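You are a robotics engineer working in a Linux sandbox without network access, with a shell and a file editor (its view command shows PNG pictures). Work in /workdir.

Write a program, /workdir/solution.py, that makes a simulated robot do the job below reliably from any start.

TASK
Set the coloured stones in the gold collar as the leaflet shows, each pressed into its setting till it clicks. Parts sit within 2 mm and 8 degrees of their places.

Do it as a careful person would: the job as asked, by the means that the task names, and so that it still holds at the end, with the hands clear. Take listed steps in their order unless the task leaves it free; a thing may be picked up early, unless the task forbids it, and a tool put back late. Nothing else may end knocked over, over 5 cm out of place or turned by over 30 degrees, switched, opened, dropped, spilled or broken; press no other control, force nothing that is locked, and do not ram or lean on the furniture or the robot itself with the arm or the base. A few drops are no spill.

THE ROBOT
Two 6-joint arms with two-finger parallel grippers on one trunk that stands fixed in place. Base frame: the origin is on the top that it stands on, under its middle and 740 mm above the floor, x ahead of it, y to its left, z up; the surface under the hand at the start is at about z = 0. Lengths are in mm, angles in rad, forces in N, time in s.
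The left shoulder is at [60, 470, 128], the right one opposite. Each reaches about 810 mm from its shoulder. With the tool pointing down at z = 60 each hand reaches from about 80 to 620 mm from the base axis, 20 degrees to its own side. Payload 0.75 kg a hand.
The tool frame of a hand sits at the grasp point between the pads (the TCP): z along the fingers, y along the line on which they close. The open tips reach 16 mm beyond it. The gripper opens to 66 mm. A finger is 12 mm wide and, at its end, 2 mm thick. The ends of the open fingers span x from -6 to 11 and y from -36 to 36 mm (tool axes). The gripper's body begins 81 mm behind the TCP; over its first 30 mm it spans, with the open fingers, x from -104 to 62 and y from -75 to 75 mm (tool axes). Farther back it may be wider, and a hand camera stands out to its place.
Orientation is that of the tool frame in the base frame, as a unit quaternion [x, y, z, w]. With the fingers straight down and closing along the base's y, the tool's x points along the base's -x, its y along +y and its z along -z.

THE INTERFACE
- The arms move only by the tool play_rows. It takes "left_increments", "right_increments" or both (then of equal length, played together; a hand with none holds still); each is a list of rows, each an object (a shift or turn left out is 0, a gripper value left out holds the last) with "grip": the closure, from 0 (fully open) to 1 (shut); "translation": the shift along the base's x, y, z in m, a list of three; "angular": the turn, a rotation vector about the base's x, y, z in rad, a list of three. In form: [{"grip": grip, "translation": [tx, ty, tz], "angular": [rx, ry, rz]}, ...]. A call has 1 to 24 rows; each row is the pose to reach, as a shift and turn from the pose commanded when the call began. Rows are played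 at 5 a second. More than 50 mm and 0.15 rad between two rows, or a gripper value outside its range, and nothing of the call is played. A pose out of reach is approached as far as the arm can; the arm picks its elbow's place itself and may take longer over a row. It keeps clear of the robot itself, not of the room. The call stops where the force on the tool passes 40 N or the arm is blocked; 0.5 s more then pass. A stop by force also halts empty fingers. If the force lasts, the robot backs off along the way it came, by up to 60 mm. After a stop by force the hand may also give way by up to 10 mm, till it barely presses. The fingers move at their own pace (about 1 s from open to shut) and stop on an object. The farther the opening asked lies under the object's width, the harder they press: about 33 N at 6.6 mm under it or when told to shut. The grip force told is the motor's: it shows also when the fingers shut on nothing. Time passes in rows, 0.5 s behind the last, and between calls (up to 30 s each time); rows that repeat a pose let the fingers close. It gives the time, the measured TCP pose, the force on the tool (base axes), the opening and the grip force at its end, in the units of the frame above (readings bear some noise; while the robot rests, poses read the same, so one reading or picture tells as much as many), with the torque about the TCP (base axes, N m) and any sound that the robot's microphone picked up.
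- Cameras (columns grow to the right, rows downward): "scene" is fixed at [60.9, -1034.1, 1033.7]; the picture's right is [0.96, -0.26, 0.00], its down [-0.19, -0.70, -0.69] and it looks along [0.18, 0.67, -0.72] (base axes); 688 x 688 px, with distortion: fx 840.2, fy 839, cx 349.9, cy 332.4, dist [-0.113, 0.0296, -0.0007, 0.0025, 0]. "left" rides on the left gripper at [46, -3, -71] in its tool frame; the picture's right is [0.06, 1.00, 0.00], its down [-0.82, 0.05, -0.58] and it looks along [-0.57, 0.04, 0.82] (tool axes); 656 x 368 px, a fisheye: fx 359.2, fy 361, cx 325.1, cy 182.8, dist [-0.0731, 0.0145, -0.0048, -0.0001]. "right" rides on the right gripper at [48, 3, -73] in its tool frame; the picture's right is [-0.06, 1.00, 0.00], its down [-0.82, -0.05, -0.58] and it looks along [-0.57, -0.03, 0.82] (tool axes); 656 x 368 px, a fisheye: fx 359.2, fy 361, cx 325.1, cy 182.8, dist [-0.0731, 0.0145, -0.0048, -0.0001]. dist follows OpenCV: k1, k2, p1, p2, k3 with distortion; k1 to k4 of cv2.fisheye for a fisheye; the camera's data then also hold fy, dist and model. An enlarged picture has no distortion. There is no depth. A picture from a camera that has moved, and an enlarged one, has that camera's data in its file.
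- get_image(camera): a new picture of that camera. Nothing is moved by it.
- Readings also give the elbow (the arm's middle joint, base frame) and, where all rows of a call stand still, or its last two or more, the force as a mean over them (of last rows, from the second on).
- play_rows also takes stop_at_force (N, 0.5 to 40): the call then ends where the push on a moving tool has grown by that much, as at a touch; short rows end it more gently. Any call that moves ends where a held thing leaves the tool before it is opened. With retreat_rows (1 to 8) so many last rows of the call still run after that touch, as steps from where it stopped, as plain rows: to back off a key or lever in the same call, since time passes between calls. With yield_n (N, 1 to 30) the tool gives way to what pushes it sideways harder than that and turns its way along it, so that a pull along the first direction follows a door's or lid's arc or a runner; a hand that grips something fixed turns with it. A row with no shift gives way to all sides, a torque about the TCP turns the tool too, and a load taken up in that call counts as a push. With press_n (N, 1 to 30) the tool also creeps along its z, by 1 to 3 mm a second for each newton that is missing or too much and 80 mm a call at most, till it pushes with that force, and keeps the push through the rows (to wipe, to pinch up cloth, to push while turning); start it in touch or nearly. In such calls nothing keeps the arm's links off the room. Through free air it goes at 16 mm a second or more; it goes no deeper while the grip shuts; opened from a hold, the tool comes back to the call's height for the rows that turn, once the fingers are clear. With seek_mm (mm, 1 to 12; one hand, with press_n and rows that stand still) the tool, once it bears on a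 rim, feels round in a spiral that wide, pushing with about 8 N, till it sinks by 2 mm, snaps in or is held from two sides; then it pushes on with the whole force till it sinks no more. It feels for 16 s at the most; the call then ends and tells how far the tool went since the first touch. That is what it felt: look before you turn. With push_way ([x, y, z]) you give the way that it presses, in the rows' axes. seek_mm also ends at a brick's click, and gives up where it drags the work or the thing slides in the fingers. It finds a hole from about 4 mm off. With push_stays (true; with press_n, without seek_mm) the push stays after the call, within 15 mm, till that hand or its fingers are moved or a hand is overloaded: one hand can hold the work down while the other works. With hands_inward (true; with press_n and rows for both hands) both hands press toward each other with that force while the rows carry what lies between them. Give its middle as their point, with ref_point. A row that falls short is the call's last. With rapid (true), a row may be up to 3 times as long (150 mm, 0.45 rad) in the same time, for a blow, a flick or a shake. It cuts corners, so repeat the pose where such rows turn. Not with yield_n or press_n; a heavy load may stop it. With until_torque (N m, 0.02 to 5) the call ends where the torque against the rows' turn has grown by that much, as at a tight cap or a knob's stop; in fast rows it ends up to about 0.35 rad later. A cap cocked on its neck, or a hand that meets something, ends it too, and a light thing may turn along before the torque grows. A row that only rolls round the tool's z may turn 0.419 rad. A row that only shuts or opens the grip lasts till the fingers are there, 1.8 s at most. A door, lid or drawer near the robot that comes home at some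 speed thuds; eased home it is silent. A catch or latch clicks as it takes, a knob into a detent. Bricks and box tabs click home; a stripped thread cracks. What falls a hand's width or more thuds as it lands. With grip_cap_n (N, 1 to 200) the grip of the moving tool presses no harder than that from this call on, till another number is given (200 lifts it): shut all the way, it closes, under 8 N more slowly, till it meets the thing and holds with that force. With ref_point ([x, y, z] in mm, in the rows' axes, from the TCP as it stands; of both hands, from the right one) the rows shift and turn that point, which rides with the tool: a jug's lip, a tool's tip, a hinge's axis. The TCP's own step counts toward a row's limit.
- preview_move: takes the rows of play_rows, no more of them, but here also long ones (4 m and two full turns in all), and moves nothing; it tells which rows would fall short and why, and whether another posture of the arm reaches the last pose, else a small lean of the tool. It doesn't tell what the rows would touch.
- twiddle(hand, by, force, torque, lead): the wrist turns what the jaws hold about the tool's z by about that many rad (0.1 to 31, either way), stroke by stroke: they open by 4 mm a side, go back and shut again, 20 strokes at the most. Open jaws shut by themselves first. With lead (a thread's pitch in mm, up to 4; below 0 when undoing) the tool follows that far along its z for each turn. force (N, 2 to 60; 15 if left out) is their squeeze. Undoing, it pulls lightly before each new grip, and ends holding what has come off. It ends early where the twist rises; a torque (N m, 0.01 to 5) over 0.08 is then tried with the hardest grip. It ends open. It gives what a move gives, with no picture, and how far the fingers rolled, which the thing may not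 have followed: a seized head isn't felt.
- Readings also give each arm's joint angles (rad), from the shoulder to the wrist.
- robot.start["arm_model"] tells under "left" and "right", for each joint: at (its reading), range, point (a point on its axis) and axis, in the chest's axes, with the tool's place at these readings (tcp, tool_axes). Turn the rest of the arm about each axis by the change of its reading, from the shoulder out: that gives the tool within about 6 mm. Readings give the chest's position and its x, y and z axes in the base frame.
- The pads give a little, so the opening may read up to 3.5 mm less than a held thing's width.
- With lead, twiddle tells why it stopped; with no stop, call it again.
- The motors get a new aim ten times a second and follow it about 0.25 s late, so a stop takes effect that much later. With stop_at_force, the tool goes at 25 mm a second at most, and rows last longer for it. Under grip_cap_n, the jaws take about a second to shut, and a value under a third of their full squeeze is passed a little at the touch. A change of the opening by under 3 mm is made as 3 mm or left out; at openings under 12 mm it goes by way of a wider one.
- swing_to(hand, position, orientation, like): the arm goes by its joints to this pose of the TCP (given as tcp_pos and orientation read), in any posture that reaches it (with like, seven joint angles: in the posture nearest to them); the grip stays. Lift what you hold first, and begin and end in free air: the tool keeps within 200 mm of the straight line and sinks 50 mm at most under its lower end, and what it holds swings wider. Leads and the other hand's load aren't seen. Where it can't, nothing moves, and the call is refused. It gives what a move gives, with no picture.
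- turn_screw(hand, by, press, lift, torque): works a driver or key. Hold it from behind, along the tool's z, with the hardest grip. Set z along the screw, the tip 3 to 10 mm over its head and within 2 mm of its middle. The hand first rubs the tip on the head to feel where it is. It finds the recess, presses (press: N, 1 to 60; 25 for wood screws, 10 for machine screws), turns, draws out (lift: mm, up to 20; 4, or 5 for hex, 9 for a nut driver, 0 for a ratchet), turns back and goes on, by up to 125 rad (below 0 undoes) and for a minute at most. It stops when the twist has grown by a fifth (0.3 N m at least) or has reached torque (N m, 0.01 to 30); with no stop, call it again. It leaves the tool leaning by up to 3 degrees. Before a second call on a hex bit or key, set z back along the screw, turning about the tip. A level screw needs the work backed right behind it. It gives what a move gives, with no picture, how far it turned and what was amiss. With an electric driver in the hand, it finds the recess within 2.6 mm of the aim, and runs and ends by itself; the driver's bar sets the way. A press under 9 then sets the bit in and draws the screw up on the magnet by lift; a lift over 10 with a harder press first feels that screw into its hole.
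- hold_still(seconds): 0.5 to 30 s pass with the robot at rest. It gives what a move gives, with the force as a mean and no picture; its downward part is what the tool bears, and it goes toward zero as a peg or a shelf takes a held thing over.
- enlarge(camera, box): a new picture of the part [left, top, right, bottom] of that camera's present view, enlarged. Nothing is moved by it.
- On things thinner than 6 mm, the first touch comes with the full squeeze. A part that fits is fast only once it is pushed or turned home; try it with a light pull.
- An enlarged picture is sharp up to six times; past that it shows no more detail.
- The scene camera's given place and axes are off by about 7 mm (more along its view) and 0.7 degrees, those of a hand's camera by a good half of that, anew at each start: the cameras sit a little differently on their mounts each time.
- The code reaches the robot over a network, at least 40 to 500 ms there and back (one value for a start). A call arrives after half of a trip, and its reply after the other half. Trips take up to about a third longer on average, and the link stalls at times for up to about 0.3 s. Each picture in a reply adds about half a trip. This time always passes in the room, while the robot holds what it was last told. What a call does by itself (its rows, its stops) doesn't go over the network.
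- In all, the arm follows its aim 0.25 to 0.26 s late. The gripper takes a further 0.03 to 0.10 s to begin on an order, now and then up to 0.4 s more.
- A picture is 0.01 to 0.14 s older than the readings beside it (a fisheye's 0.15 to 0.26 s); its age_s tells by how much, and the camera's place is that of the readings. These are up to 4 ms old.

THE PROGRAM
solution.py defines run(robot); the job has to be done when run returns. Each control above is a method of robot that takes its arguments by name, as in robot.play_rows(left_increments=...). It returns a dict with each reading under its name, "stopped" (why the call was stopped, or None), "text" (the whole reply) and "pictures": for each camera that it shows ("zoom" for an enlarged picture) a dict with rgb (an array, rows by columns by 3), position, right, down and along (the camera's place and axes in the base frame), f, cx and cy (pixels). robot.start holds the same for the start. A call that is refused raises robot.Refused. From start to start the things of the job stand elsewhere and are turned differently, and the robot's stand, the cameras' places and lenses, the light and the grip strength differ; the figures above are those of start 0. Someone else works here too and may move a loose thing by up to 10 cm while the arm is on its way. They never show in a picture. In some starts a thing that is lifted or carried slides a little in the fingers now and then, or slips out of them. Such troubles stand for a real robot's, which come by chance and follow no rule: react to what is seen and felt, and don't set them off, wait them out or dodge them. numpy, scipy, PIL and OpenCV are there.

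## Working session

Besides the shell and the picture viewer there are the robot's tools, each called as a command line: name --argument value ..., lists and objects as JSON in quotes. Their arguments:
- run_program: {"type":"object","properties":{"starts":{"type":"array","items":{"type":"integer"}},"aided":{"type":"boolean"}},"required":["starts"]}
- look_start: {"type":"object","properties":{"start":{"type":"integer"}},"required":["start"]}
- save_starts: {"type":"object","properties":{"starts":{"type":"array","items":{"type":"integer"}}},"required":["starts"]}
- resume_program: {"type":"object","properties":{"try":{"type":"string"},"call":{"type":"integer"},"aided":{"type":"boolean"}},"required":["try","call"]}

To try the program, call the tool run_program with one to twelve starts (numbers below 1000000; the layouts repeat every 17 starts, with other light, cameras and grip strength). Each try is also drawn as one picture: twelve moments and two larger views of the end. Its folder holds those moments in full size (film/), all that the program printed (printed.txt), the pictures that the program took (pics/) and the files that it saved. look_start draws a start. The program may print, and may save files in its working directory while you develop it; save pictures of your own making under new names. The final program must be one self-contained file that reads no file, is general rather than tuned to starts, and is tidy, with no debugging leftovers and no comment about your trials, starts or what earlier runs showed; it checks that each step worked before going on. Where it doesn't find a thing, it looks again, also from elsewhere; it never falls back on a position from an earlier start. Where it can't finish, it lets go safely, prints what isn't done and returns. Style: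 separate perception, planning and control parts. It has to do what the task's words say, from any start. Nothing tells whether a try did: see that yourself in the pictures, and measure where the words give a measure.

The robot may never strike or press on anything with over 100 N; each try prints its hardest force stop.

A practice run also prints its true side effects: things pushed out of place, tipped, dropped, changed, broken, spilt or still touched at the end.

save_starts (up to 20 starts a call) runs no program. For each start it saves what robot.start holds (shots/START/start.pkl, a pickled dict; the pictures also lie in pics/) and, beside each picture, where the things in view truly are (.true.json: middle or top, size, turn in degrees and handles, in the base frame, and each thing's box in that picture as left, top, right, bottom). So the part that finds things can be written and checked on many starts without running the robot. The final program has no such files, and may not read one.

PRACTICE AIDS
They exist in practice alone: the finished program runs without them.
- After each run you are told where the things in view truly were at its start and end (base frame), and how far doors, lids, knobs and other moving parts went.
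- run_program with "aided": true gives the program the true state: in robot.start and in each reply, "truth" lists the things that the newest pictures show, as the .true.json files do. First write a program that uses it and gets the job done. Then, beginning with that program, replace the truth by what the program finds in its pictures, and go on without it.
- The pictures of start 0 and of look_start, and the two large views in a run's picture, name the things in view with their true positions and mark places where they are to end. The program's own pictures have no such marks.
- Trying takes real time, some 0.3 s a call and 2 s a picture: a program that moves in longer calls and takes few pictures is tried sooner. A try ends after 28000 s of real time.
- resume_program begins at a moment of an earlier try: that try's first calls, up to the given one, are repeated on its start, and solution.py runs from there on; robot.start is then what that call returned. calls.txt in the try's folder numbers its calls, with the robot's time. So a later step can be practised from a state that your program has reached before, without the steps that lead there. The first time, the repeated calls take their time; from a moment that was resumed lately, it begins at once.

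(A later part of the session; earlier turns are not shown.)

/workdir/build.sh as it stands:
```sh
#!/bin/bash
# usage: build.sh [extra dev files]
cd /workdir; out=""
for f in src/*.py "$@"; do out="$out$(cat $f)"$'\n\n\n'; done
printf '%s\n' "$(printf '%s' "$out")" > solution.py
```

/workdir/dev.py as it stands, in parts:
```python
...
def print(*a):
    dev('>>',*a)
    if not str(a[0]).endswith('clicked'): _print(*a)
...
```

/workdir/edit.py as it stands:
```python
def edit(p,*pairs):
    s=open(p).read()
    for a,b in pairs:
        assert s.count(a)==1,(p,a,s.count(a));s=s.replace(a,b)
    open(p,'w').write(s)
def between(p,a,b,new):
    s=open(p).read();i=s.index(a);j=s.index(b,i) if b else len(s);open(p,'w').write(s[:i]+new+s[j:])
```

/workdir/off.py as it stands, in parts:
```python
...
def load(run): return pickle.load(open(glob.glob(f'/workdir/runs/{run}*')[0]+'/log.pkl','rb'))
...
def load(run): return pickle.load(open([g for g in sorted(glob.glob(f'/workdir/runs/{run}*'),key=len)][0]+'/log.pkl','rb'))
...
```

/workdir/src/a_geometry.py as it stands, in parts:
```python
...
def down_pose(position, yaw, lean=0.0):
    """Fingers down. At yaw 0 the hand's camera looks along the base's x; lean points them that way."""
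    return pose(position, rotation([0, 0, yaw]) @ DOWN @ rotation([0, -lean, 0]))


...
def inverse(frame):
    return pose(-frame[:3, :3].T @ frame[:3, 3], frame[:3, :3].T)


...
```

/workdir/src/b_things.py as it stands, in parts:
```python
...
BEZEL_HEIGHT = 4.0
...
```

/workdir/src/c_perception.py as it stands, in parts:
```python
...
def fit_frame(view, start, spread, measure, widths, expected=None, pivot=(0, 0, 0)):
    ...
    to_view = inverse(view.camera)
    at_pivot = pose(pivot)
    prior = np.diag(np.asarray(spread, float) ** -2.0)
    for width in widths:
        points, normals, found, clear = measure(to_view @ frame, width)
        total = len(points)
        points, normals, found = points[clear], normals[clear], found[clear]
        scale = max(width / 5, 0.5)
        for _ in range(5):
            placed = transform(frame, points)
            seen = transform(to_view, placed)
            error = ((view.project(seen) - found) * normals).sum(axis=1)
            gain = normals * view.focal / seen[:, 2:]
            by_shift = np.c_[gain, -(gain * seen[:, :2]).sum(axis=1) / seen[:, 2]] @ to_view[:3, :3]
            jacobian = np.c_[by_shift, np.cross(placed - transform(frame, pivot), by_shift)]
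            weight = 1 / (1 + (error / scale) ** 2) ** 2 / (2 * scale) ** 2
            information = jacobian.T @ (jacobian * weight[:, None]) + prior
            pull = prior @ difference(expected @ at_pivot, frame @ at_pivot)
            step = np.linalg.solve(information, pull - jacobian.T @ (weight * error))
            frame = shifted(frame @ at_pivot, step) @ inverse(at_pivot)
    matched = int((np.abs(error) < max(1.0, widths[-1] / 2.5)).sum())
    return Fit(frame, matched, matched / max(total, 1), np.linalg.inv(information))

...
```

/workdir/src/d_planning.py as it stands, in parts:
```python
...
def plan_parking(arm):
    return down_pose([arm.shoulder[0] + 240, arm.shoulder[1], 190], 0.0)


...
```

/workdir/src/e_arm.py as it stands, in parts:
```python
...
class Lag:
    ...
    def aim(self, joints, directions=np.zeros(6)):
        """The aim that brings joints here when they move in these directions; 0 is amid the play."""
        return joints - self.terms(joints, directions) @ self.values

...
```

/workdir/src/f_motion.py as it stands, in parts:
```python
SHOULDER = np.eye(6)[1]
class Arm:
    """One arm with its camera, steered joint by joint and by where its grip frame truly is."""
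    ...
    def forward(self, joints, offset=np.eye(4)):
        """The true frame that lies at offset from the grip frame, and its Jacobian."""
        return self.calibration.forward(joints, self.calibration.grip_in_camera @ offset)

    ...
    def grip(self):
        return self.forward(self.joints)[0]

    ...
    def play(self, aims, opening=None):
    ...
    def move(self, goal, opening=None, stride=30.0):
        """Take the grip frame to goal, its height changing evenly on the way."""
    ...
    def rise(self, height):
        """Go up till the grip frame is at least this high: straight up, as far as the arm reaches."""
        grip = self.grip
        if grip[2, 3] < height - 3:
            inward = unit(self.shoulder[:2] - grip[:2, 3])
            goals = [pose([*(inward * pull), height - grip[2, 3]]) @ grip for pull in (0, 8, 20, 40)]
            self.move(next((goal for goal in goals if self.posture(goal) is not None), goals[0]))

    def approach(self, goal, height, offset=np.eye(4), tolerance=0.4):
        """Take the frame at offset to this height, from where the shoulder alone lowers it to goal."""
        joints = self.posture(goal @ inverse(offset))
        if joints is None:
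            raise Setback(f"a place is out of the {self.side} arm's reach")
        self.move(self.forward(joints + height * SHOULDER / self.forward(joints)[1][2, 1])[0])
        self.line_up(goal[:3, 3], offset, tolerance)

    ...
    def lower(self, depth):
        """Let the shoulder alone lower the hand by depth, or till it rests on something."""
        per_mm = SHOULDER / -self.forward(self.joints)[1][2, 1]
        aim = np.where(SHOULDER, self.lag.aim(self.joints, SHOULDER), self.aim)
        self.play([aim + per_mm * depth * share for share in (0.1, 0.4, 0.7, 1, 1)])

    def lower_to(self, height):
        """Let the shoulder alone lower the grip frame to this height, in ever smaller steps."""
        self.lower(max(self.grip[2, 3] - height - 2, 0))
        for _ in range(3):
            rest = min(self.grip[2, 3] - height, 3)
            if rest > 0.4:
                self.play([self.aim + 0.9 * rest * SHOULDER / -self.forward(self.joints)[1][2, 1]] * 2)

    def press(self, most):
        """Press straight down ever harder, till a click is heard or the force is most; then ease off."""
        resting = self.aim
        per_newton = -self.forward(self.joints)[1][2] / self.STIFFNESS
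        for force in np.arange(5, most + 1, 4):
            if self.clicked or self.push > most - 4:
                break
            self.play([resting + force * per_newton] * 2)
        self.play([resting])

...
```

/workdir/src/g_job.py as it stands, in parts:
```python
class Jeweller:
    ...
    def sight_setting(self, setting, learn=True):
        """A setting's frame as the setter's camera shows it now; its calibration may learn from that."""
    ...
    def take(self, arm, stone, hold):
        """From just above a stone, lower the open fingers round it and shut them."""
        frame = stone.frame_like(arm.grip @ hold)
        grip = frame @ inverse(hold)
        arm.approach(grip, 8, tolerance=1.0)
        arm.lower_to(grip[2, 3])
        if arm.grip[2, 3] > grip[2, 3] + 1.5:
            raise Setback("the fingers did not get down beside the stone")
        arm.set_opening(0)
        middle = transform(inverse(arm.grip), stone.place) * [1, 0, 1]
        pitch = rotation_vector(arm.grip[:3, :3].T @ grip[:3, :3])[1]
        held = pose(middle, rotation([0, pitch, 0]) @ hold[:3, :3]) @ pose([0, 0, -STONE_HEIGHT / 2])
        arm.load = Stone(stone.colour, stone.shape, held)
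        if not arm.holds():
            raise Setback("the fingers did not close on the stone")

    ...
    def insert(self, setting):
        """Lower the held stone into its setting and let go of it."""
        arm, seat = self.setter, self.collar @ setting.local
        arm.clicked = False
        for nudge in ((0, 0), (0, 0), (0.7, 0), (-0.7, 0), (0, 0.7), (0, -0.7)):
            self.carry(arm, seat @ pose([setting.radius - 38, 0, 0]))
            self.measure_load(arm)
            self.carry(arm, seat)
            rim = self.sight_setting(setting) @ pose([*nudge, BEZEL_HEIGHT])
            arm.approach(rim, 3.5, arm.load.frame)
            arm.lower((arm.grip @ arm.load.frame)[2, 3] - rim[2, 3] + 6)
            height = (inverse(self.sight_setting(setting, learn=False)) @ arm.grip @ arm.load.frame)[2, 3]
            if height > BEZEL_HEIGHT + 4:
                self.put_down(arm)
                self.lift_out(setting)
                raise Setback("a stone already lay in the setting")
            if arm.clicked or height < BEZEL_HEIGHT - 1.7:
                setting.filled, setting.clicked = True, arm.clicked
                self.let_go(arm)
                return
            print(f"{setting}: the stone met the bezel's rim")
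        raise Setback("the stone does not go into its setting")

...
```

```bash
cd /workdir && for s in 7 4 8 10; do echo start $s; awk '/ sits /{t=$0; sub(/.*stone., /,"",t)} /picked/{p=$0; sub(/.*\[/,"[",p); sub(/call.*/,"",p)} /lowered.*insert/{l=$(NF-1)} /SITS/{print $0, "| push", l, "|", t, "| picked", p}' runs/018_start$s/dev.txt | tr -s ' ' | cut -c6-140; done
```

```text
start 7
 round [ 0.36 -0.14 1.03] gripz 5.5 | push 7.0 | [285.0, -139.0, 28.0], 79.0, 1) | picked [0.33 0. 5.23] 14.4 
 round [0.51 0.23 0.9 ] gripz 4.8 | push 7.8 | [285.0, -1.0, 28.0], -74.0, 0) | picked [0.24 0. 4.41] 14.4 
 square [ 0.22 -0.25 2.23] gripz 2.5 | push 8.3 | [261.0, -123.0, 30.0], 44.0, 1) | picked [1.05 0. 2.05] 14.4 
 square [ 0.59 -0.23 0.14] gripz 5.4 | push 5.0 | [261.0, -18.0, 28.0], -45.0, 1) | picked [-0.4 -0. 3.81] 14.4 
 round [-0.03 -0.48 1.37] gripz 3.6 | push 5.2 | [245.0, -99.0, 29.0], -4.0, 1) | picked [-1.32 -0. 2.99] 14.4 
 round [ 0.43 -0.35 2.62] gripz 2.3 | push 5.1 | [245.0, -42.0, 30.0], 25.0, 1) | picked [ 0.99 -0. 1.89] 14.4 
 round [0.36 0.11 2.49] gripz 2.5 | push 8.9 | [245.0, -42.0, 30.0], 26.0, 1) | picked [ 0.99 -0. 1.89] 14.4 
 round [ 0.22 -0.36 2.54] gripz 2.4 | push 9.1 | [245.0, -42.0, 30.0], 26.0, 0) | picked [ 0.99 -0. 1.89] 14.4 
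 round [-1.69 0.74 2.72] gripz 2.4 | push 6.2 | [244.0, -41.0, 30.0], 26.0, 0) | picked [ 0.99 -0. 1.89] 14.4 
 round [0.49 0.55 2.6 ] gripz 2.3 | push 9.6 | [246.0, -42.0, 30.0], 26.0, 0) | picked [ 0.99 -0. 1.89] 14.4 
 round [ 0.33 -0.49 2.6 ] gripz 2.4 | push 7.3 | [245.0, -42.0, 30.0], 26.0, 0) | picked [ 0.99 -0. 1.89] 14.4 
 round [ 0.2 -0.31 1.72] gripz 3.2 | push 13.3 | [245.0, -42.0, 29.0], 26.0, 0) | picked [ 0.88 -0. 2.35] 14.4 
 square [ 0.26 -0.38 0.64] gripz 5.2 | push 6.0 | [240.0, -70.0, 28.0], 90.0, 0) | picked [ 0.11 -0. 4.84] 14.4 
 oval [-0.07 0.08 1.22] gripz 4.3 | push 7.8 | [255.0, -156.0, 28.0], -35.0, 1) | picked [-0.12 -0. 4.38] 16.3 
 oval [-0.13 0.2 1.71] gripz 2.9 | push 10.7 | [255.0, 16.0, 29.0], 34.0, 0) | picked [ 0.68 -0. 2.39] 16.3 
 oval [-0.17 -0.22 1.28] gripz 4.6 | push 6.6 | [228.0, -127.0, 28.0], -57.0, 1) | picked [0.21 0. 3.54] 16.3 
 oval [0.32 0.03 1.09] gripz 3.7 | push 5.2 | [228.0, -13.0, 28.0], -123.0, 0) | picked [-1.06 -0. 3.47] 16.3 
 oval [-0.1 0.27 2.89] gripz 4.5 | push 8.4 | [213.0, -90.0, 28.0], 102.0, 0) | picked [ 1.19 -0. 5.27] 16.3 
 oval [0.25 0.18 3.03] gripz 7.2 | push 8.2 | [213.0, -90.0, 28.0], 102.0, 1) | picked [ 1.19 -0. 5.27] 16.3 
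 oval [ 0.59 -0.24 1.11] gripz 9.2 | push 8.9 | [213.0, -90.0, 28.0], 101.0, 1) | picked [ 1.19 -0. 5.27] 16.3 
 oval [-0.13 -0.24 2.42] gripz 2.5 | push 9.8 | [213.0, -50.0, 29.0], 79.0, 0) | picked [ 0.49 -0. 2.61] 16.6 
 oval [-0.02 -0.35 2.46] gripz 2.5 | push 9.5 | [213.0, -51.0, 29.0], 79.0, 0) | picked [ 0.49 -0. 2.61] 16.6 
 oval [0.13 0.36 2.4 ] gripz 2.5 | push 7.7 | [213.0, -50.0, 29.0], 79.0, 0) | picked [ 0.49 -0. 2.61] 16.6 
 oval [ 0.07 -0.42 2.41] gripz 2.5 | push 10.4 | [213.0, -51.0, 29.0], 81.0, 0) | picked [ 0.49 -0. 2.61] 16.6 
 oval [-0.16 0.11 2.29] gripz 2.6 | push 7.2 | [213.0, -50.0, 29.0], 79.0, 0) | picked [ 0.49 -0. 2.61] 16.6 
start 4
 round [-0.07 0.18 1.15] gripz 4.7 | push 5.8 | [284.0, -139.0, 28.0], 50.0, 0) | picked [0.57 0. 4.37] 14.5 
 round [0.26 0.15 0.85] gripz 4.4 | push 6.1 | [285.0, -1.0, 28.0], -58.0, 1) | picked [1.27 0. 4.36] 14.5 
 square [0.23 0.03 0.36] gripz 4.5 | push 6.0 | [261.0, -122.0, 28.0], 134.0, 0) | picked [-0.99 0. 4.67] 14.5 
 square [ 0.67 -0.23 0.37] gripz 5.1 | push 4.9 | [261.0, -18.0, 28.0], -44.0, 1) | picked [-1.59 -0. 4.82] 14.5 
 round [ 0.1 -0.23 1.02] gripz 4.7 | push 7.8 | [245.0, -98.0, 28.0], -18.0, 0) | picked [ 0.1 -0. 4.34] 14.3 
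 round [0.08 0.06 1.64] gripz 3.0 | push 11.7 | [245.0, -42.0, 29.0], -11.0, 0) | picked [ 1.36 -0. 2.9 ] 14.5 
 square [ 0.22 -0.33 0.75] gripz 5.4 | push 8.7 | [240.0, -70.0, 28.0], -180.0, 0) | picked [ 0.36 -0. 5.2 ] 14.5 
 oval [-0.27 0.12 1.41] gripz 4.9 | push 6.9 | [255.0, -156.0, 28.0], -35.0, 0) | picked [-0.33 -0. 4.98] 16.4 
 oval [0.19 0.16 0.99] gripz 4.3 | push 8.6 | [256.0, 15.0, 28.0], 35.0, 0) | picked [ 1.09 -0. 4.38] 16.4 
 oval [-2.53 -1.05 3.18] gripz 2.0 | push 12.1 | [226.0, -129.0, 30.0], -57.0, 1) | picked [-0.09 0. 2.06] 16.6 
 oval [-2.41 -1.53 2.9 ] gripz 2.3 | push 13.4 | [226.0, -129.0, 30.0], -57.0, 2) | picked [-0.09 0. 2.06] 16.6 
 oval [ 0.42 -0.3 2.53] gripz 2.2 | push 8.9 | [228.0, -127.0, 29.0], -57.0, 2) | picked [-0.09 0. 2.06] 16.6 
 oval [-2.53 0.1 2.81] gripz 2.3 | push 13.1 | [225.0, -128.0, 29.0], -57.0, 2) | picked [-0.09 0. 2.06] 16.6 
 oval [-0.3 -0.14 2.49] gripz 2.2 | push 11.8 | [227.0, -127.0, 29.0], -57.0, 2) | picked [-0.09 0. 2.06] 16.6 
 oval [-0.3 -0.56 2.38] gripz 2.3 | push 7.9 | [228.0, -127.0, 29.0], -57.0, 2) | picked [-0.09 0. 2.06] 16.6 
 oval [-1.71 -1.36 3.04] gripz 3.1 | push 10.9 | [227.0, -129.0, 30.0], -56.0, 1) | picked [-0.07 -0. 3.08] 16.4 
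 oval [-0.41 -0.14 1.58] gripz 3.0 | push 6.5 | [227.0, -127.0, 28.0], -57.0, 1) | picked [-0.07 -0. 3.08] 16.4 
 oval [0.06 0.45 1.49] gripz 3.6 | push 10.4 | [228.0, -13.0, 28.0], -123.0, 0) | picked [1.16 0. 3.5 ] 16.4 
 oval [-0.21 -0.19 1.39] gripz 4.8 | push 4.2 | [213.0, -90.0, 28.0], 101.0, 0) | picked [0.29 0. 4.67] 16.4 
 oval [ 0.55 -0.05 2.86] gripz 1.9 | push 10.6 | [213.0, -50.0, 29.0], -101.0, 1) | picked [-0.37 -0. 2.15] 16.6 
 oval [ 0.22 -0.03 2.57] gripz 2.1 | push 10.7 | [213.0, -50.0, 29.0], -101.0, 0) | picked [-0.37 -0. 2.15] 16.6 
 oval [ 0.24 -0.42 2.77] gripz 2.0 | push 9.0 | [213.0, -51.0, 29.0], -101.0, 0) | picked [-0.37 -0. 2.15] 16.6 
 oval [ 0.42 -0.23 2.65] gripz 2.1 | push 8.2 | [213.0, -50.0, 29.0], -101.0, 1) | picked [-0.37 -0. 2.15] 16.6 
 oval [0.16 0.41 2.62] gripz 2.1 | push 13.4 | [213.0, -50.0, 29.0], -101.0, 1) | picked [-0.37 -0. 2.15] 16.6 
 oval [-0.2 0.36 2.91] gripz 1.8 | push 9.4 | [213.0, -50.0, 29.0], -102.0, 0) | picked [-0.37 -0. 2.15] 16.6 
 oval [-0.26 -0.11 1.39] gripz 5.2 | push 8.6 | [213.0, -50.0, 28.0], -102.0, 0) | picked [-0.16 0. 5.13] 16.4 
start 8
 round [0.09 0.15 1.08] gripz 4.4 | push 4.6 | [284.0, -139.0, 28.0], -99.0, 0) | picked [0.96 0. 4.09] 14.7 
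 round [ 0.29 -0.14 0.79] gripz 5.9 | push 3.0 | [284.0, -1.0, 28.0], 54.0, 1) | picked [ 0.75 -0. 5.1 ] 14.7 
 square [-1.05 -0.89 1.5 ] gripz 5.2 | push 7.4 | [260.0, -124.0, 29.0], 44.0, 2) | picked [1.28 0. 4.36] 14.5 
 square [0.42 0.03 2.11] gripz 2.5 | push 7.3 | [261.0, -18.0, 30.0], 46.0, 1) | picked [ 0.89 -0. 1.96] 14.5 
 round [ 0.13 -0.26 0.89] gripz 5.0 | push 7.7 | [245.0, -98.0, 28.0], -30.0, 0) | picked [-0.46 0. 4.34] 14.5 
 round [ 0.02 -0.28 1.24] gripz 3.5 | push 7.8 | [245.0, -42.0, 28.0], -4.0, 0) | picked [ 0.62 -0. 3.05] 14.5 
 square [ 0.27 -0.41 0.78] gripz 5.0 | push 7.6 | [240.0, -70.0, 28.0], -90.0, 1) | picked [-0.52 0. 4.12] 14.5 
 oval [-0.23 -0.05 1.28] gripz 4.9 | push 6.8 | [255.0, -156.0, 28.0], -35.0, 0) | picked [-0.2 -0. 4.26] 16.5 
 oval [-0.11 -0.15 1.19] gripz 3.6 | push 4.3 | [255.0, 15.0, 28.0], 35.0, 0) | picked [ 1.33 -0. 3.45] 16.5 
 oval [-0.3 0.16 1.38] gripz 5.3 | push 9.4 | [227.0, -127.0, 28.0], -58.0, 1) | picked [-0.19 -0. 4.99] 16.5 
 oval [0. 0.02 1.15] gripz 4.7 | push 8.2 | [228.0, -13.0, 28.0], -123.0, 0) | picked [ 0.28 -0. 3.97] 16.5 
 oval [0.28 0.75 1.46] gripz 5.5 | push 5.0 | [213.0, -89.0, 28.0], 101.0, 1) | picked [ 1.02 -0. 5. ] 16.5 
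 oval [-0.06 -0.57 2.55] gripz 2.3 | push 9.6 | [213.0, -51.0, 29.0], -101.0, 1) | picked [-1.77 0. 2.09] 16.7 
 oval [ 0.25 -0.48 2.27] gripz 2.5 | push 7.8 | [213.0, -51.0, 29.0], -101.0, 0) | picked [-1.77 0. 2.09] 16.7 
start 10
 round [0.13 0.13 0.88] gripz 5.4 | push 6.7 | [284.0, -139.0, 28.0], 55.0, 0) | picked [-0.88 -0. 3.72] 14.4 
 round [0.8 0.08 0.79] gripz 4.8 | push 6.1 | [285.0, -2.0, 28.0], -95.0, 1) | picked [ 0.84 -0. 4.62] 14.4 
 square [ 0.04 -0.01 0.52] gripz 5.0 | push 5.8 | [261.0, -122.0, 28.0], 44.0, 0) | picked [0.96 0. 4.17] 14.4 
 square [ 0.85 -0.44 0.29] gripz 4.7 | push 3.7 | [261.0, -18.0, 28.0], 46.0, 1) | picked [-0.19 0. 4.1 ] 14.4 
 round [-0.02 -0.39 0.89] gripz 5.6 | push 4.8 | [245.0, -99.0, 28.0], -26.0, 0) | picked [-0.43 0. 4.77] 14.4 
 round [ 0.64 -0.25 0.79] gripz 5.2 | push 10.0 | [246.0, -42.0, 28.0], -2.0, 0) | picked [-0.72 -0. 4.6 ] 14.4 
 square [ 0.32 -0.2 0.62] gripz 4.6 | push 7.9 | [240.0, -70.0, 28.0], 0.0, 0) | picked [ 0.92 -0. 4.31] 14.4 
 oval [0.13 0.04 3.5 ] gripz 4.1 | push 14.2 | [255.0, -155.0, 28.0], -39.0, 1) | picked [-0.06 -0. 4.01] 16.3 
 oval [-0.3 0.24 1.11] gripz 6.7 | push 7.1 | [255.0, -156.0, 28.0], -35.0, 1) | picked [-0.06 -0. 4.01] 16.3 
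 oval [ 0.48 -0.55 1.22] gripz 3.7 | push 10.8 | [255.0, 15.0, 28.0], 36.0, 1) | picked [ 0.72 -0. 3.5 ] 16.3 
 oval [-0.33 -0.08 1.3 ] gripz 5.5 | push 8.3 | [227.0, -127.0, 28.0], -57.0, 1) | picked [0.37 0. 5.19] 16.3 
 oval [ 0.58 -0.19 2.24] gripz 2.2 | push 6.7 | [228.0, -14.0, 29.0], -123.0, 0) | picked [-1.29 0. 2.45] 16.6 
 oval [-0.32 0.01 1.37] gripz 5.3 | push 4.2 | [212.0, -90.0, 28.0], 101.0, 1) | picked [ 0.64 -0. 5.14] 16.3 
 oval [ 0.01 -0.17 2.4 ] gripz 2.3 | push 8.7 | [213.0, -50.0, 29.0], -101.0, 0) | picked [-0.49 -0. 2.52] 16.6 
 oval [-0.2 0.18 2.31] gripz 2.4 | push 9.7 | [213.0, -50.0, 29.0], -101.0, 0) | picked [-0.49 -0. 2.52] 16.6 
 oval [0.5 0. 2.22] gripz 2.5 | push 8.6 | [213.0, -50.0, 29.0], -101.0, 0) | picked [-0.49 -0. 2.52] 16.6 
```

```bash
cd /workdir && grep -n -B34 -m1 "teal oval stone at -33 degrees: the stone does not go" runs/018_start4/dev.txt | grep -vE "measure_load|>>" | cut -c1-130; grep -h "lined" runs/018*/dev.txt | awk -F'[][]' '{split($2,a," "); d=sqrt(a[1]^2+a[2]^2); n++; if(d>1.0) m++} END{print n,m}'; grep -B12 -A12 "not where it was" runs/018_start8/dev.txt | cut -c1-150;  grep -B4 -A3 "not where it was" runs/018_start4/dev.txt | cut -c1-150
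```

```text
359- [86] call 547 right sits ('teal oval stone', [228.0, -127.0, 29.0], -57.0, 2)
360-  collar [ 0.36  0.65  0.01 -0.03  0.12  0.  ] 164 0.92
361-  SITS oval [ 0.42 -0.3   2.53] gripz 2.2
364-  load (array([-0.48, -0.21, -0.22]), array([ 0.  , -0.  , -0.06]))
365- [88] call 552 right insert ('teal oval stone', [228.0, -127.0, 47.0], -57.0, 1)
366-  collar [-0.38  0.77  0.12  0.03  0.09 -0.01] 196 0.85
367-  lined [-0.05  0.16  0.  ] call 556
368-  lowered 10.6 [-1.28  1.11  2.9 ] 13.1 insert
369- [89] call 558 right sits ('teal oval stone', [225.0, -128.0, 29.0], -57.0, 2)
370-  collar [-0.08  1.   -0.05 -0.01  0.04  0.  ] 154 0.92
371-  SITS oval [-2.53  0.1   2.81] gripz 2.3
374-  load (array([-1.  , -0.31, -0.24]), array([ 0.  , -0.  ,  0.33]))
375- [91] call 563 right insert ('teal oval stone', [229.0, -126.0, 48.0], -57.0, 2)
376-  collar [ 0.12  0.41 -0.11 -0.01  0.01  0.04] 201 0.85
377-  lined [-0.16  0.2   0.  ] call 566
378-  lowered 9.9 [0.62 0.65 2.88] 11.8 insert
379- [92] call 568 right sits ('teal oval stone', [227.0, -127.0, 29.0], -57.0, 2)
380-  collar [ 0.06  0.82  0.   -0.06  0.08 -0.02] 160 0.9
381-  SITS oval [-0.3  -0.14  2.49] gripz 2.2
384-  load (array([-0.48, -0.64, -0.19]), array([-0.  , -0.  , -0.14]))
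385- [94] call 573 right insert ('teal oval stone', [228.0, -129.0, 47.0], -57.0, 2)
386-  collar [ 0.11  0.66  0.16  0.03 -0.01  0.02] 191 0.86
387-  lined [ 0.21 -0.13  0.  ] call 574
388-  lowered 9.6 [0.81 0.2  2.64] 7.9 insert
389- [95] call 576 right sits ('teal oval stone', [228.0, -127.0, 29.0], -57.0, 2)
390-  collar [ 0.26  0.59 -0.08 -0.06  0.03 -0.02] 160 0.91
391-  SITS oval [-0.3  -0.56  2.38] gripz 2.3
216 
  fingers [-0.02 -0.01 -0.01] 1.0
  collar [ 1.21  0.24 -0.53  0.13  0.52  0.02] 624 0.78
 [3] call 19 right survey 
 [4] call 20 right survey 
  rec red [ 290. -346.   10.] ('square', array([ 294.4, -345.9,   -1.4]), 27, 0.0)
  rec red [ 180. -316.   10.] ('oval', array([ 180.4, -315.7,    1.5]), 107, 0.02)
  rec yellow [ 217. -286.   10.] ('round', array([ 216.7, -285.6,    5.2]), -6, 0.02)
  rec blue [ 196. -361.   10.] ('oval', array([ 197.7, -361.5,    1.4]), 85, 0.0)
  rec white [ 254. -377.   10.] ('round', array([ 254.6, -376.8,    1.8]), 0, 0.0)
  rec white [ 274. -300.   10.] ('round', array([ 275.2, -300.1,    1.5]), 2, 0.0)
 [5] call 21 right survey 
 [6] call 24 right sight_stone ('red square stone', [289.0, -342.0, 10.0], -65.0, 0)
>> white round stone at -66 degrees: the stone is not where it was
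 [7] call 27 right sight_stone ('white round stone', [274.0, -297.0, 10.0], -98.0, 0)
  rec white [ 275. -302.   10.] ('round', array([ 274.5, -302.3,    4.9]), 1, 0.0)
 [8] call 30 right sight_stone ('white round stone', [274.0, -297.0, 10.0], -98.0, 0)
  rec white [ 275. -302.   10.] ('round', array([ 274.7, -302.7,    5.5]), 1, 0.0)
  lined [ 0.11 -0.46  0.  ] call 31
  lowered 5.6 [-106.3   -92.37   -8.84] 3.9 lower_to
  picked white round stone [0.96 0.   4.09] 14.7 call 34
 [9] call 37 right measure_load ('white round stone', [299.0, -105.0, 49.0], -99.0, 1)
  load (array([-0.7 , -1.11, -0.28]), array([-0.  , -0.  , -0.01]))
 [10] call 39 right insert ('white round stone', [284.0, -137.0, 46.0], -99.0, 0)
  collar [ 0.01 -2.18  0.86  0.14  0.42 -0.11] 203 0.68
  lined [-0.22 -0.25  0.  ] call 44
    push 24 34.5 True
    push 9 34.5 True
>> red oval stone at -11 degrees: clicked
 [119] call 733 left sight_stone ('red oval stone', [194.0, 202.0, 10.0], -24.0, 0)
>> red oval stone at +11 degrees: the stone is not where it was
 [120] call 736 left survey 
 [121] call 737 left survey 
  rec red [195. 211.  10.] ('oval', array([197.2, 210.7,  -0.6]), 69, 0.0)
```

```bash
cd /workdir && for s in 7 4; do awk '/rec .*\(.(round|square|oval)/{r=$0; sub(/.*array\(\[/,"",r); sub(/\]\).*/,"",r)} /right sight_stone/{side="R"} /left sight_stone/{side="L"} /lower_to/{l=$0; d=$2; sub(/.*\[/,"",l); sub(/\].*/,"",l); split(l,a," "); z=a[3]+21; push=$(NF-1)} /picked/{p=$0; sub(/.*\[/,"",p); sub(/\].*/,"",p); split(p,b," "); split(r,c,","); printf "%s stone at %s %s  depth %s  above foot after %.1f  picked %.1f push %s\n", side,c[1],c[2],d,z-c[3],b[3],push}' runs/018_start$s/dev.txt; done
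```

```text
R stone at  325.1  -363.6  depth 5.8  above foot after 6.9  picked 5.2 push 3.6
R stone at  315.9  -290.6  depth 6.5  above foot after 6.0  picked 4.4 push 3.0
L stone at 370.6  154.5  depth 6.0  above foot after 7.2  picked 4.0 push 2.9
R stone at 218.6   30.7  depth 5.7  above foot after 8.2  picked 2.0 push 2.2
L stone at 377.9  229.2  depth 6.9  above foot after 7.3  picked 4.6 push 2.1
R stone at 213.7   32.   depth 7.2  above foot after 6.0  picked 3.8 push 1.4
R stone at  256.5  -296.3  depth 6.2  above foot after 6.9  picked 3.0 push 2.8
L stone at 435.7  227.3  depth 6.6  above foot after 6.5  picked 3.6 push 2.0
R stone at 215.8   28.   depth 6.7  above foot after 6.9  picked 1.9 push 0.3
R stone at 214.5   25.4  depth 6.1  above foot after 7.0  picked 2.4 push 2.3
R stone at  345.   -326.6  depth 5.7  above foot after 5.3  picked 4.8 push 2.9
R stone at  264.1  -372.9  depth 5.0  above foot after 7.4  picked 4.4 push 4.0
L stone at 431.9  151.5  depth 6.0  above foot after 8.4  picked 4.1 push 4.3
R stone at 219.2   26.5  depth 5.1  above foot after 8.7  picked 2.4 push 3.2
L stone at 346.8  194.9  depth 5.2  above foot after 7.1  picked 3.5 push 3.5
R stone at 219.    27.3  depth 4.9  above foot after 7.3  picked 3.5 push 2.7
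L stone at 458.6  189.8  depth 3.1  above foot after 4.4  picked 4.0 push 0.5
R stone at 219.5   28.1  depth 6.2  above foot after 6.9  picked 3.5 push 0.4
R stone at  232.4  -339.   depth 6.7  above foot after 6.0  picked 5.3 push 4.9
L stone at 401.3  191.7  depth 5.3  above foot after 6.1  picked 5.0 push 2.7
R stone at 219.1   26.1  depth 12.4  above foot after 3.2  picked 2.6 push 4.3
R stone at  359.   -383.7  depth 5.4  above foot after 6.9  picked 4.4 push 0.9
R stone at  369.6  -303.6  depth 7.7  above foot after 6.5  picked 4.4 push 3.4
L stone at 213.6  196.5  depth 5.8  above foot after 6.9  picked 4.3 push 0.7
R stone at 195.    39.3  depth 5.9  above foot after 5.6  picked 4.7 push 0.8
L stone at 244.1  262.6  depth 5.1  above foot after 7.9  picked 4.4 push 2.0
R stone at 196.1   46.7  depth 6.3  above foot after 4.9  picked 4.8 push -0.3
R stone at  311.4  -297.5  depth 5.9  above foot after 6.6  picked 4.3 push 2.9
L stone at 297.1  238.5  depth 5.3  above foot after 7.2  picked 4.8 push 3.0
R stone at 196.9   43.9  depth 6.7  above foot after 8.1  picked 2.9 push 2.1
R stone at  392.4  -343.8  depth 5.5  above foot after 5.2  picked 5.2 push 0.9
R stone at  303.9  -374.8  depth 5.3  above foot after 6.2  picked 5.0 push 2.2
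L stone at 262.2  167.2  depth 5.0  above foot after 6.7  picked 2.9 push 2.8
R stone at 199.4   44.6  depth 8.0  above foot after 6.2  picked 4.4 push 0.9
L stone at 308.9  194.7  depth 6.2  above foot after 5.2  picked 3.5 push 3.5
R stone at 195.1   42.3  depth 4.4  above foot after 7.9  picked 2.1 push 0.3
R stone at 200.6   39.2  depth 6.3  above foot after 6.5  picked 3.1 push 0.6
L stone at 202.9  239.3  depth 8.2  above foot after 7.2  picked 4.4 push 3.4
R stone at 197.    43.2  depth 7.6  above foot after 8.1  picked 3.5 push 3.9
R stone at  279.2  -335.   depth 5.5  above foot after 7.7  picked 4.7 push 3.4
L stone at 198.4  211.4  depth 6.7  above foot after 6.4  picked 4.5 push 4.0
R stone at 193.2   39.5  depth 4.5  above foot after 5.9  picked 2.1 push 0.9
R stone at 200.8   41.3  depth 6.5  above foot after 6.5  picked 5.1 push 3.3
```

```bash
cd /workdir && cat > ex11.py <<'EOF'
def run(robot):
    arm=Arm(robot,'right');z=lambda:round(arm.grip[2,3],2)
    arm.move(plan_parking(arm),30)
    for place in ((200,30),(300,-330)):
        arm.move(down_pose([*place,120],-.6));arm.move(down_pose([*place,80],-.6))
        pm=lambda:SHOULDER/-arm.forward(arm.joints)[1][2,1]
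        out=[z()];arm.lower(5);out.append(z())
        for i in range(4): arm.play([arm.aim]*2);out.append(z())
        print('hold',out)
        out=[z()]
        for i in range(6): arm.play([arm.aim+pm()]*2);out.append(z())
        arm.play([arm.aim]*8);out.append(z())
        print('steps of 1',out)
        for depth in (5,3,2,1,1,1,2,3,5):
            z0=z();edge=np.where(SHOULDER,arm.lag.aim(arm.joints,SHOULDER),arm.aim)+pm()*depth;mid=np.where(SHOULDER,arm.lag.aim(arm.joints),arm.aim)+pm()*depth
            arm.play([edge-pm()*depth*.6,edge,edge,edge,mid]);z1=z();arm.play([arm.aim]*6);print(' centred',depth,round(z0-z1,2),round(z1-z(),2))
        arm.rise(130)
EOF
./build.sh ex11.py
```

```text
(no output)
```

run_program --starts '[4]' --aided true

```text
start 4: the program ran to its end; ended at 110 s after 68 calls; force stops 0; side effects: none; picture: runs/019_start4/film.png
truly, at the start (base frame, mm): white round stone middle [359.0, -316.0, 10.0], turned -88.0 degrees; green square stone middle [241.0, 258.0, 10.0], turned 65.0 degrees; yellow round stone middle [294.0, 234.0, 10.0], turned 3.0 degrees; red square stone middle [382.0, -358.0, 10.0], turned -55.0 degrees; yellow round stone middle [301.0, -309.0, 10.0], turned -18.0 degrees; green square stone middle [208.0, 187.0, 10.0], turned 61.0 degrees; white round stone middle [350.0, -394.0, 10.0], turned 65.0 degrees; blue oval stone middle [261.0, 163.0, 10.0], turned 37.0 degrees; teal oval stone middle [303.0, 186.0, 10.0], turned -44.0 degrees; red oval stone middle [251.0, 210.0, 10.0], turned -26.0 degrees; red oval stone middle [269.0, -345.0, 10.0], turned 25.0 degrees; teal oval stone middle [199.0, 234.0, 10.0], turned -104.0 degrees; blue oval stone middle [292.0,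 -387.0, 10.0], turned 3.0 degrees; white ladybird earring middle [409.0, 447.0, 5.0], turned -48.0 degrees; red ladybird earring middle [344.0, 446.0, 5.0], turned -132.0 degrees; green ladybird earring middle [412.0, 373.0, 5.0], turned -109.0 degrees
truly, at the end (base frame, mm): white round stone middle [359.0, -316.0, 10.0], turned -88.0 degrees; green square stone middle [241.0, 258.0, 10.0], turned 65.0 degrees; yellow round stone middle [294.0, 234.0, 10.0], turned 3.0 degrees; red square stone middle [382.0, -358.0, 10.0], turned -55.0 degrees; yellow round stone middle [301.0, -309.0, 10.0], turned -18.0 degrees; green square stone middle [208.0, 187.0, 10.0], turned 61.0 degrees; white round stone middle [350.0, -394.0, 10.0], turned 65.0 degrees; blue oval stone middle [261.0, 163.0, 10.0], turned 37.0 degrees; teal oval stone middle [303.0, 186.0, 10.0], turned -44.0 degrees; red oval stone middle [251.0, 210.0, 10.0], turned -26.0 degrees; red oval stone middle [269.0, -345.0, 10.0], turned 25.0 degrees; teal oval stone middle [199.0, 234.0, 10.0], turned -104.0 degrees; blue oval stone middle [292.0, -387.0, 10.0], turned 3.0 degrees; stone tray middle [325.0, -351.0, 6.0], turned -97.0 degrees; white ladybird earring middle [409.0, 447.0, 5.0], turned -48.0 degrees; red ladybird earring middle [344.0, 446.0, 5.0], turned -132.0 degrees
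hold [np.float64(74.68), np.float64(68.65), np.float64(68.45), np.float64(68.25), np.float64(68.14), np.float64(67.74)]
steps of 1 [np.float64(67.74), np.float64(67.55), np.float64(63.42), np.float64(63.32), np.float64(63.32), np.float64(63.24), np.float64(63.04), np.float64(62.24)]
 centred 5 5.75 -0.3
 centred 3 7.22 0.0
 centred 2 5.43 -0.13
 centred 1 4.91 0.2
 centred 1 5.24 -0.5
 centred 1 6.31 0.1
 centred 2 5.71 0.5
 centred 3 2.3 0.0
 centred 5 -0.02 0.0
hold [np.float64(79.91), np.float64(74.57), np.float64(74.67), np.float64(74.67), np.float64(74.67), np.float64(74.65)]
steps of 1 [np.float64(74.65), np.float64(72.89), np.float64(72.89), np.float64(72.3), np.float64(70.12), np.float64(70.12), np.float64(68.47), np.float64(68.55)]
 centred 5 5.58 -0.27
 centred 3 4.02 -0.2
 centred 2 3.42 -0.1
 centred 1 1.39 0.0
 centred 1 2.47 -0.12
 centred 1 2.35 -0.2
 centred 2 3.72 -0.2
 centred 3 3.73 0.0
 centred 5 5.37 0.0
```

```bash
cd /workdir && python - <<'EOF'
from edit import *
between('src/f_motion.py','    def lower_to','    def press','')
edit('src/g_job.py',('''        arm.approach(grip, 8, tolerance=1.0)
        arm.lower_to(grip[2, 3])
        if arm.grip[2, 3] > grip[2, 3] + 1.5:
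''','''        for _ in range(5):
            arm.approach(grip, 8, tolerance=1.0)
            arm.lower(arm.grip[2, 3] - grip[2, 3] - 0.3)
            if abs(arm.grip[2, 3] - grip[2, 3]) < 1.2:
                break
        if arm.grip[2, 3] > grip[2, 3] + 1.5:
'''),
('''            height = (inverse(self.sight_setting(setting, learn=False)) @ arm.grip @ arm.load.frame)[2, 3]
            if height > BEZEL_HEIGHT + 4:
''','''            grip = inverse(self.sight_setting(setting, learn=False)) @ arm.grip
            foot = (grip @ arm.load.frame)[:3, 3]
            if foot[2] > BEZEL_HEIGHT + 4:
'''),
('''            if arm.clicked or height < BEZEL_HEIGHT - 1.7:
''','''            sunk = foot[2] < BEZEL_HEIGHT - 1.7 or grip[2, 3] < BEZEL_HEIGHT + 1.4
            if arm.clicked or (sunk and np.hypot(*foot[:2]) < 1.2):
'''))
EOF
./build.sh dev.py
```

```text
(no output)
```

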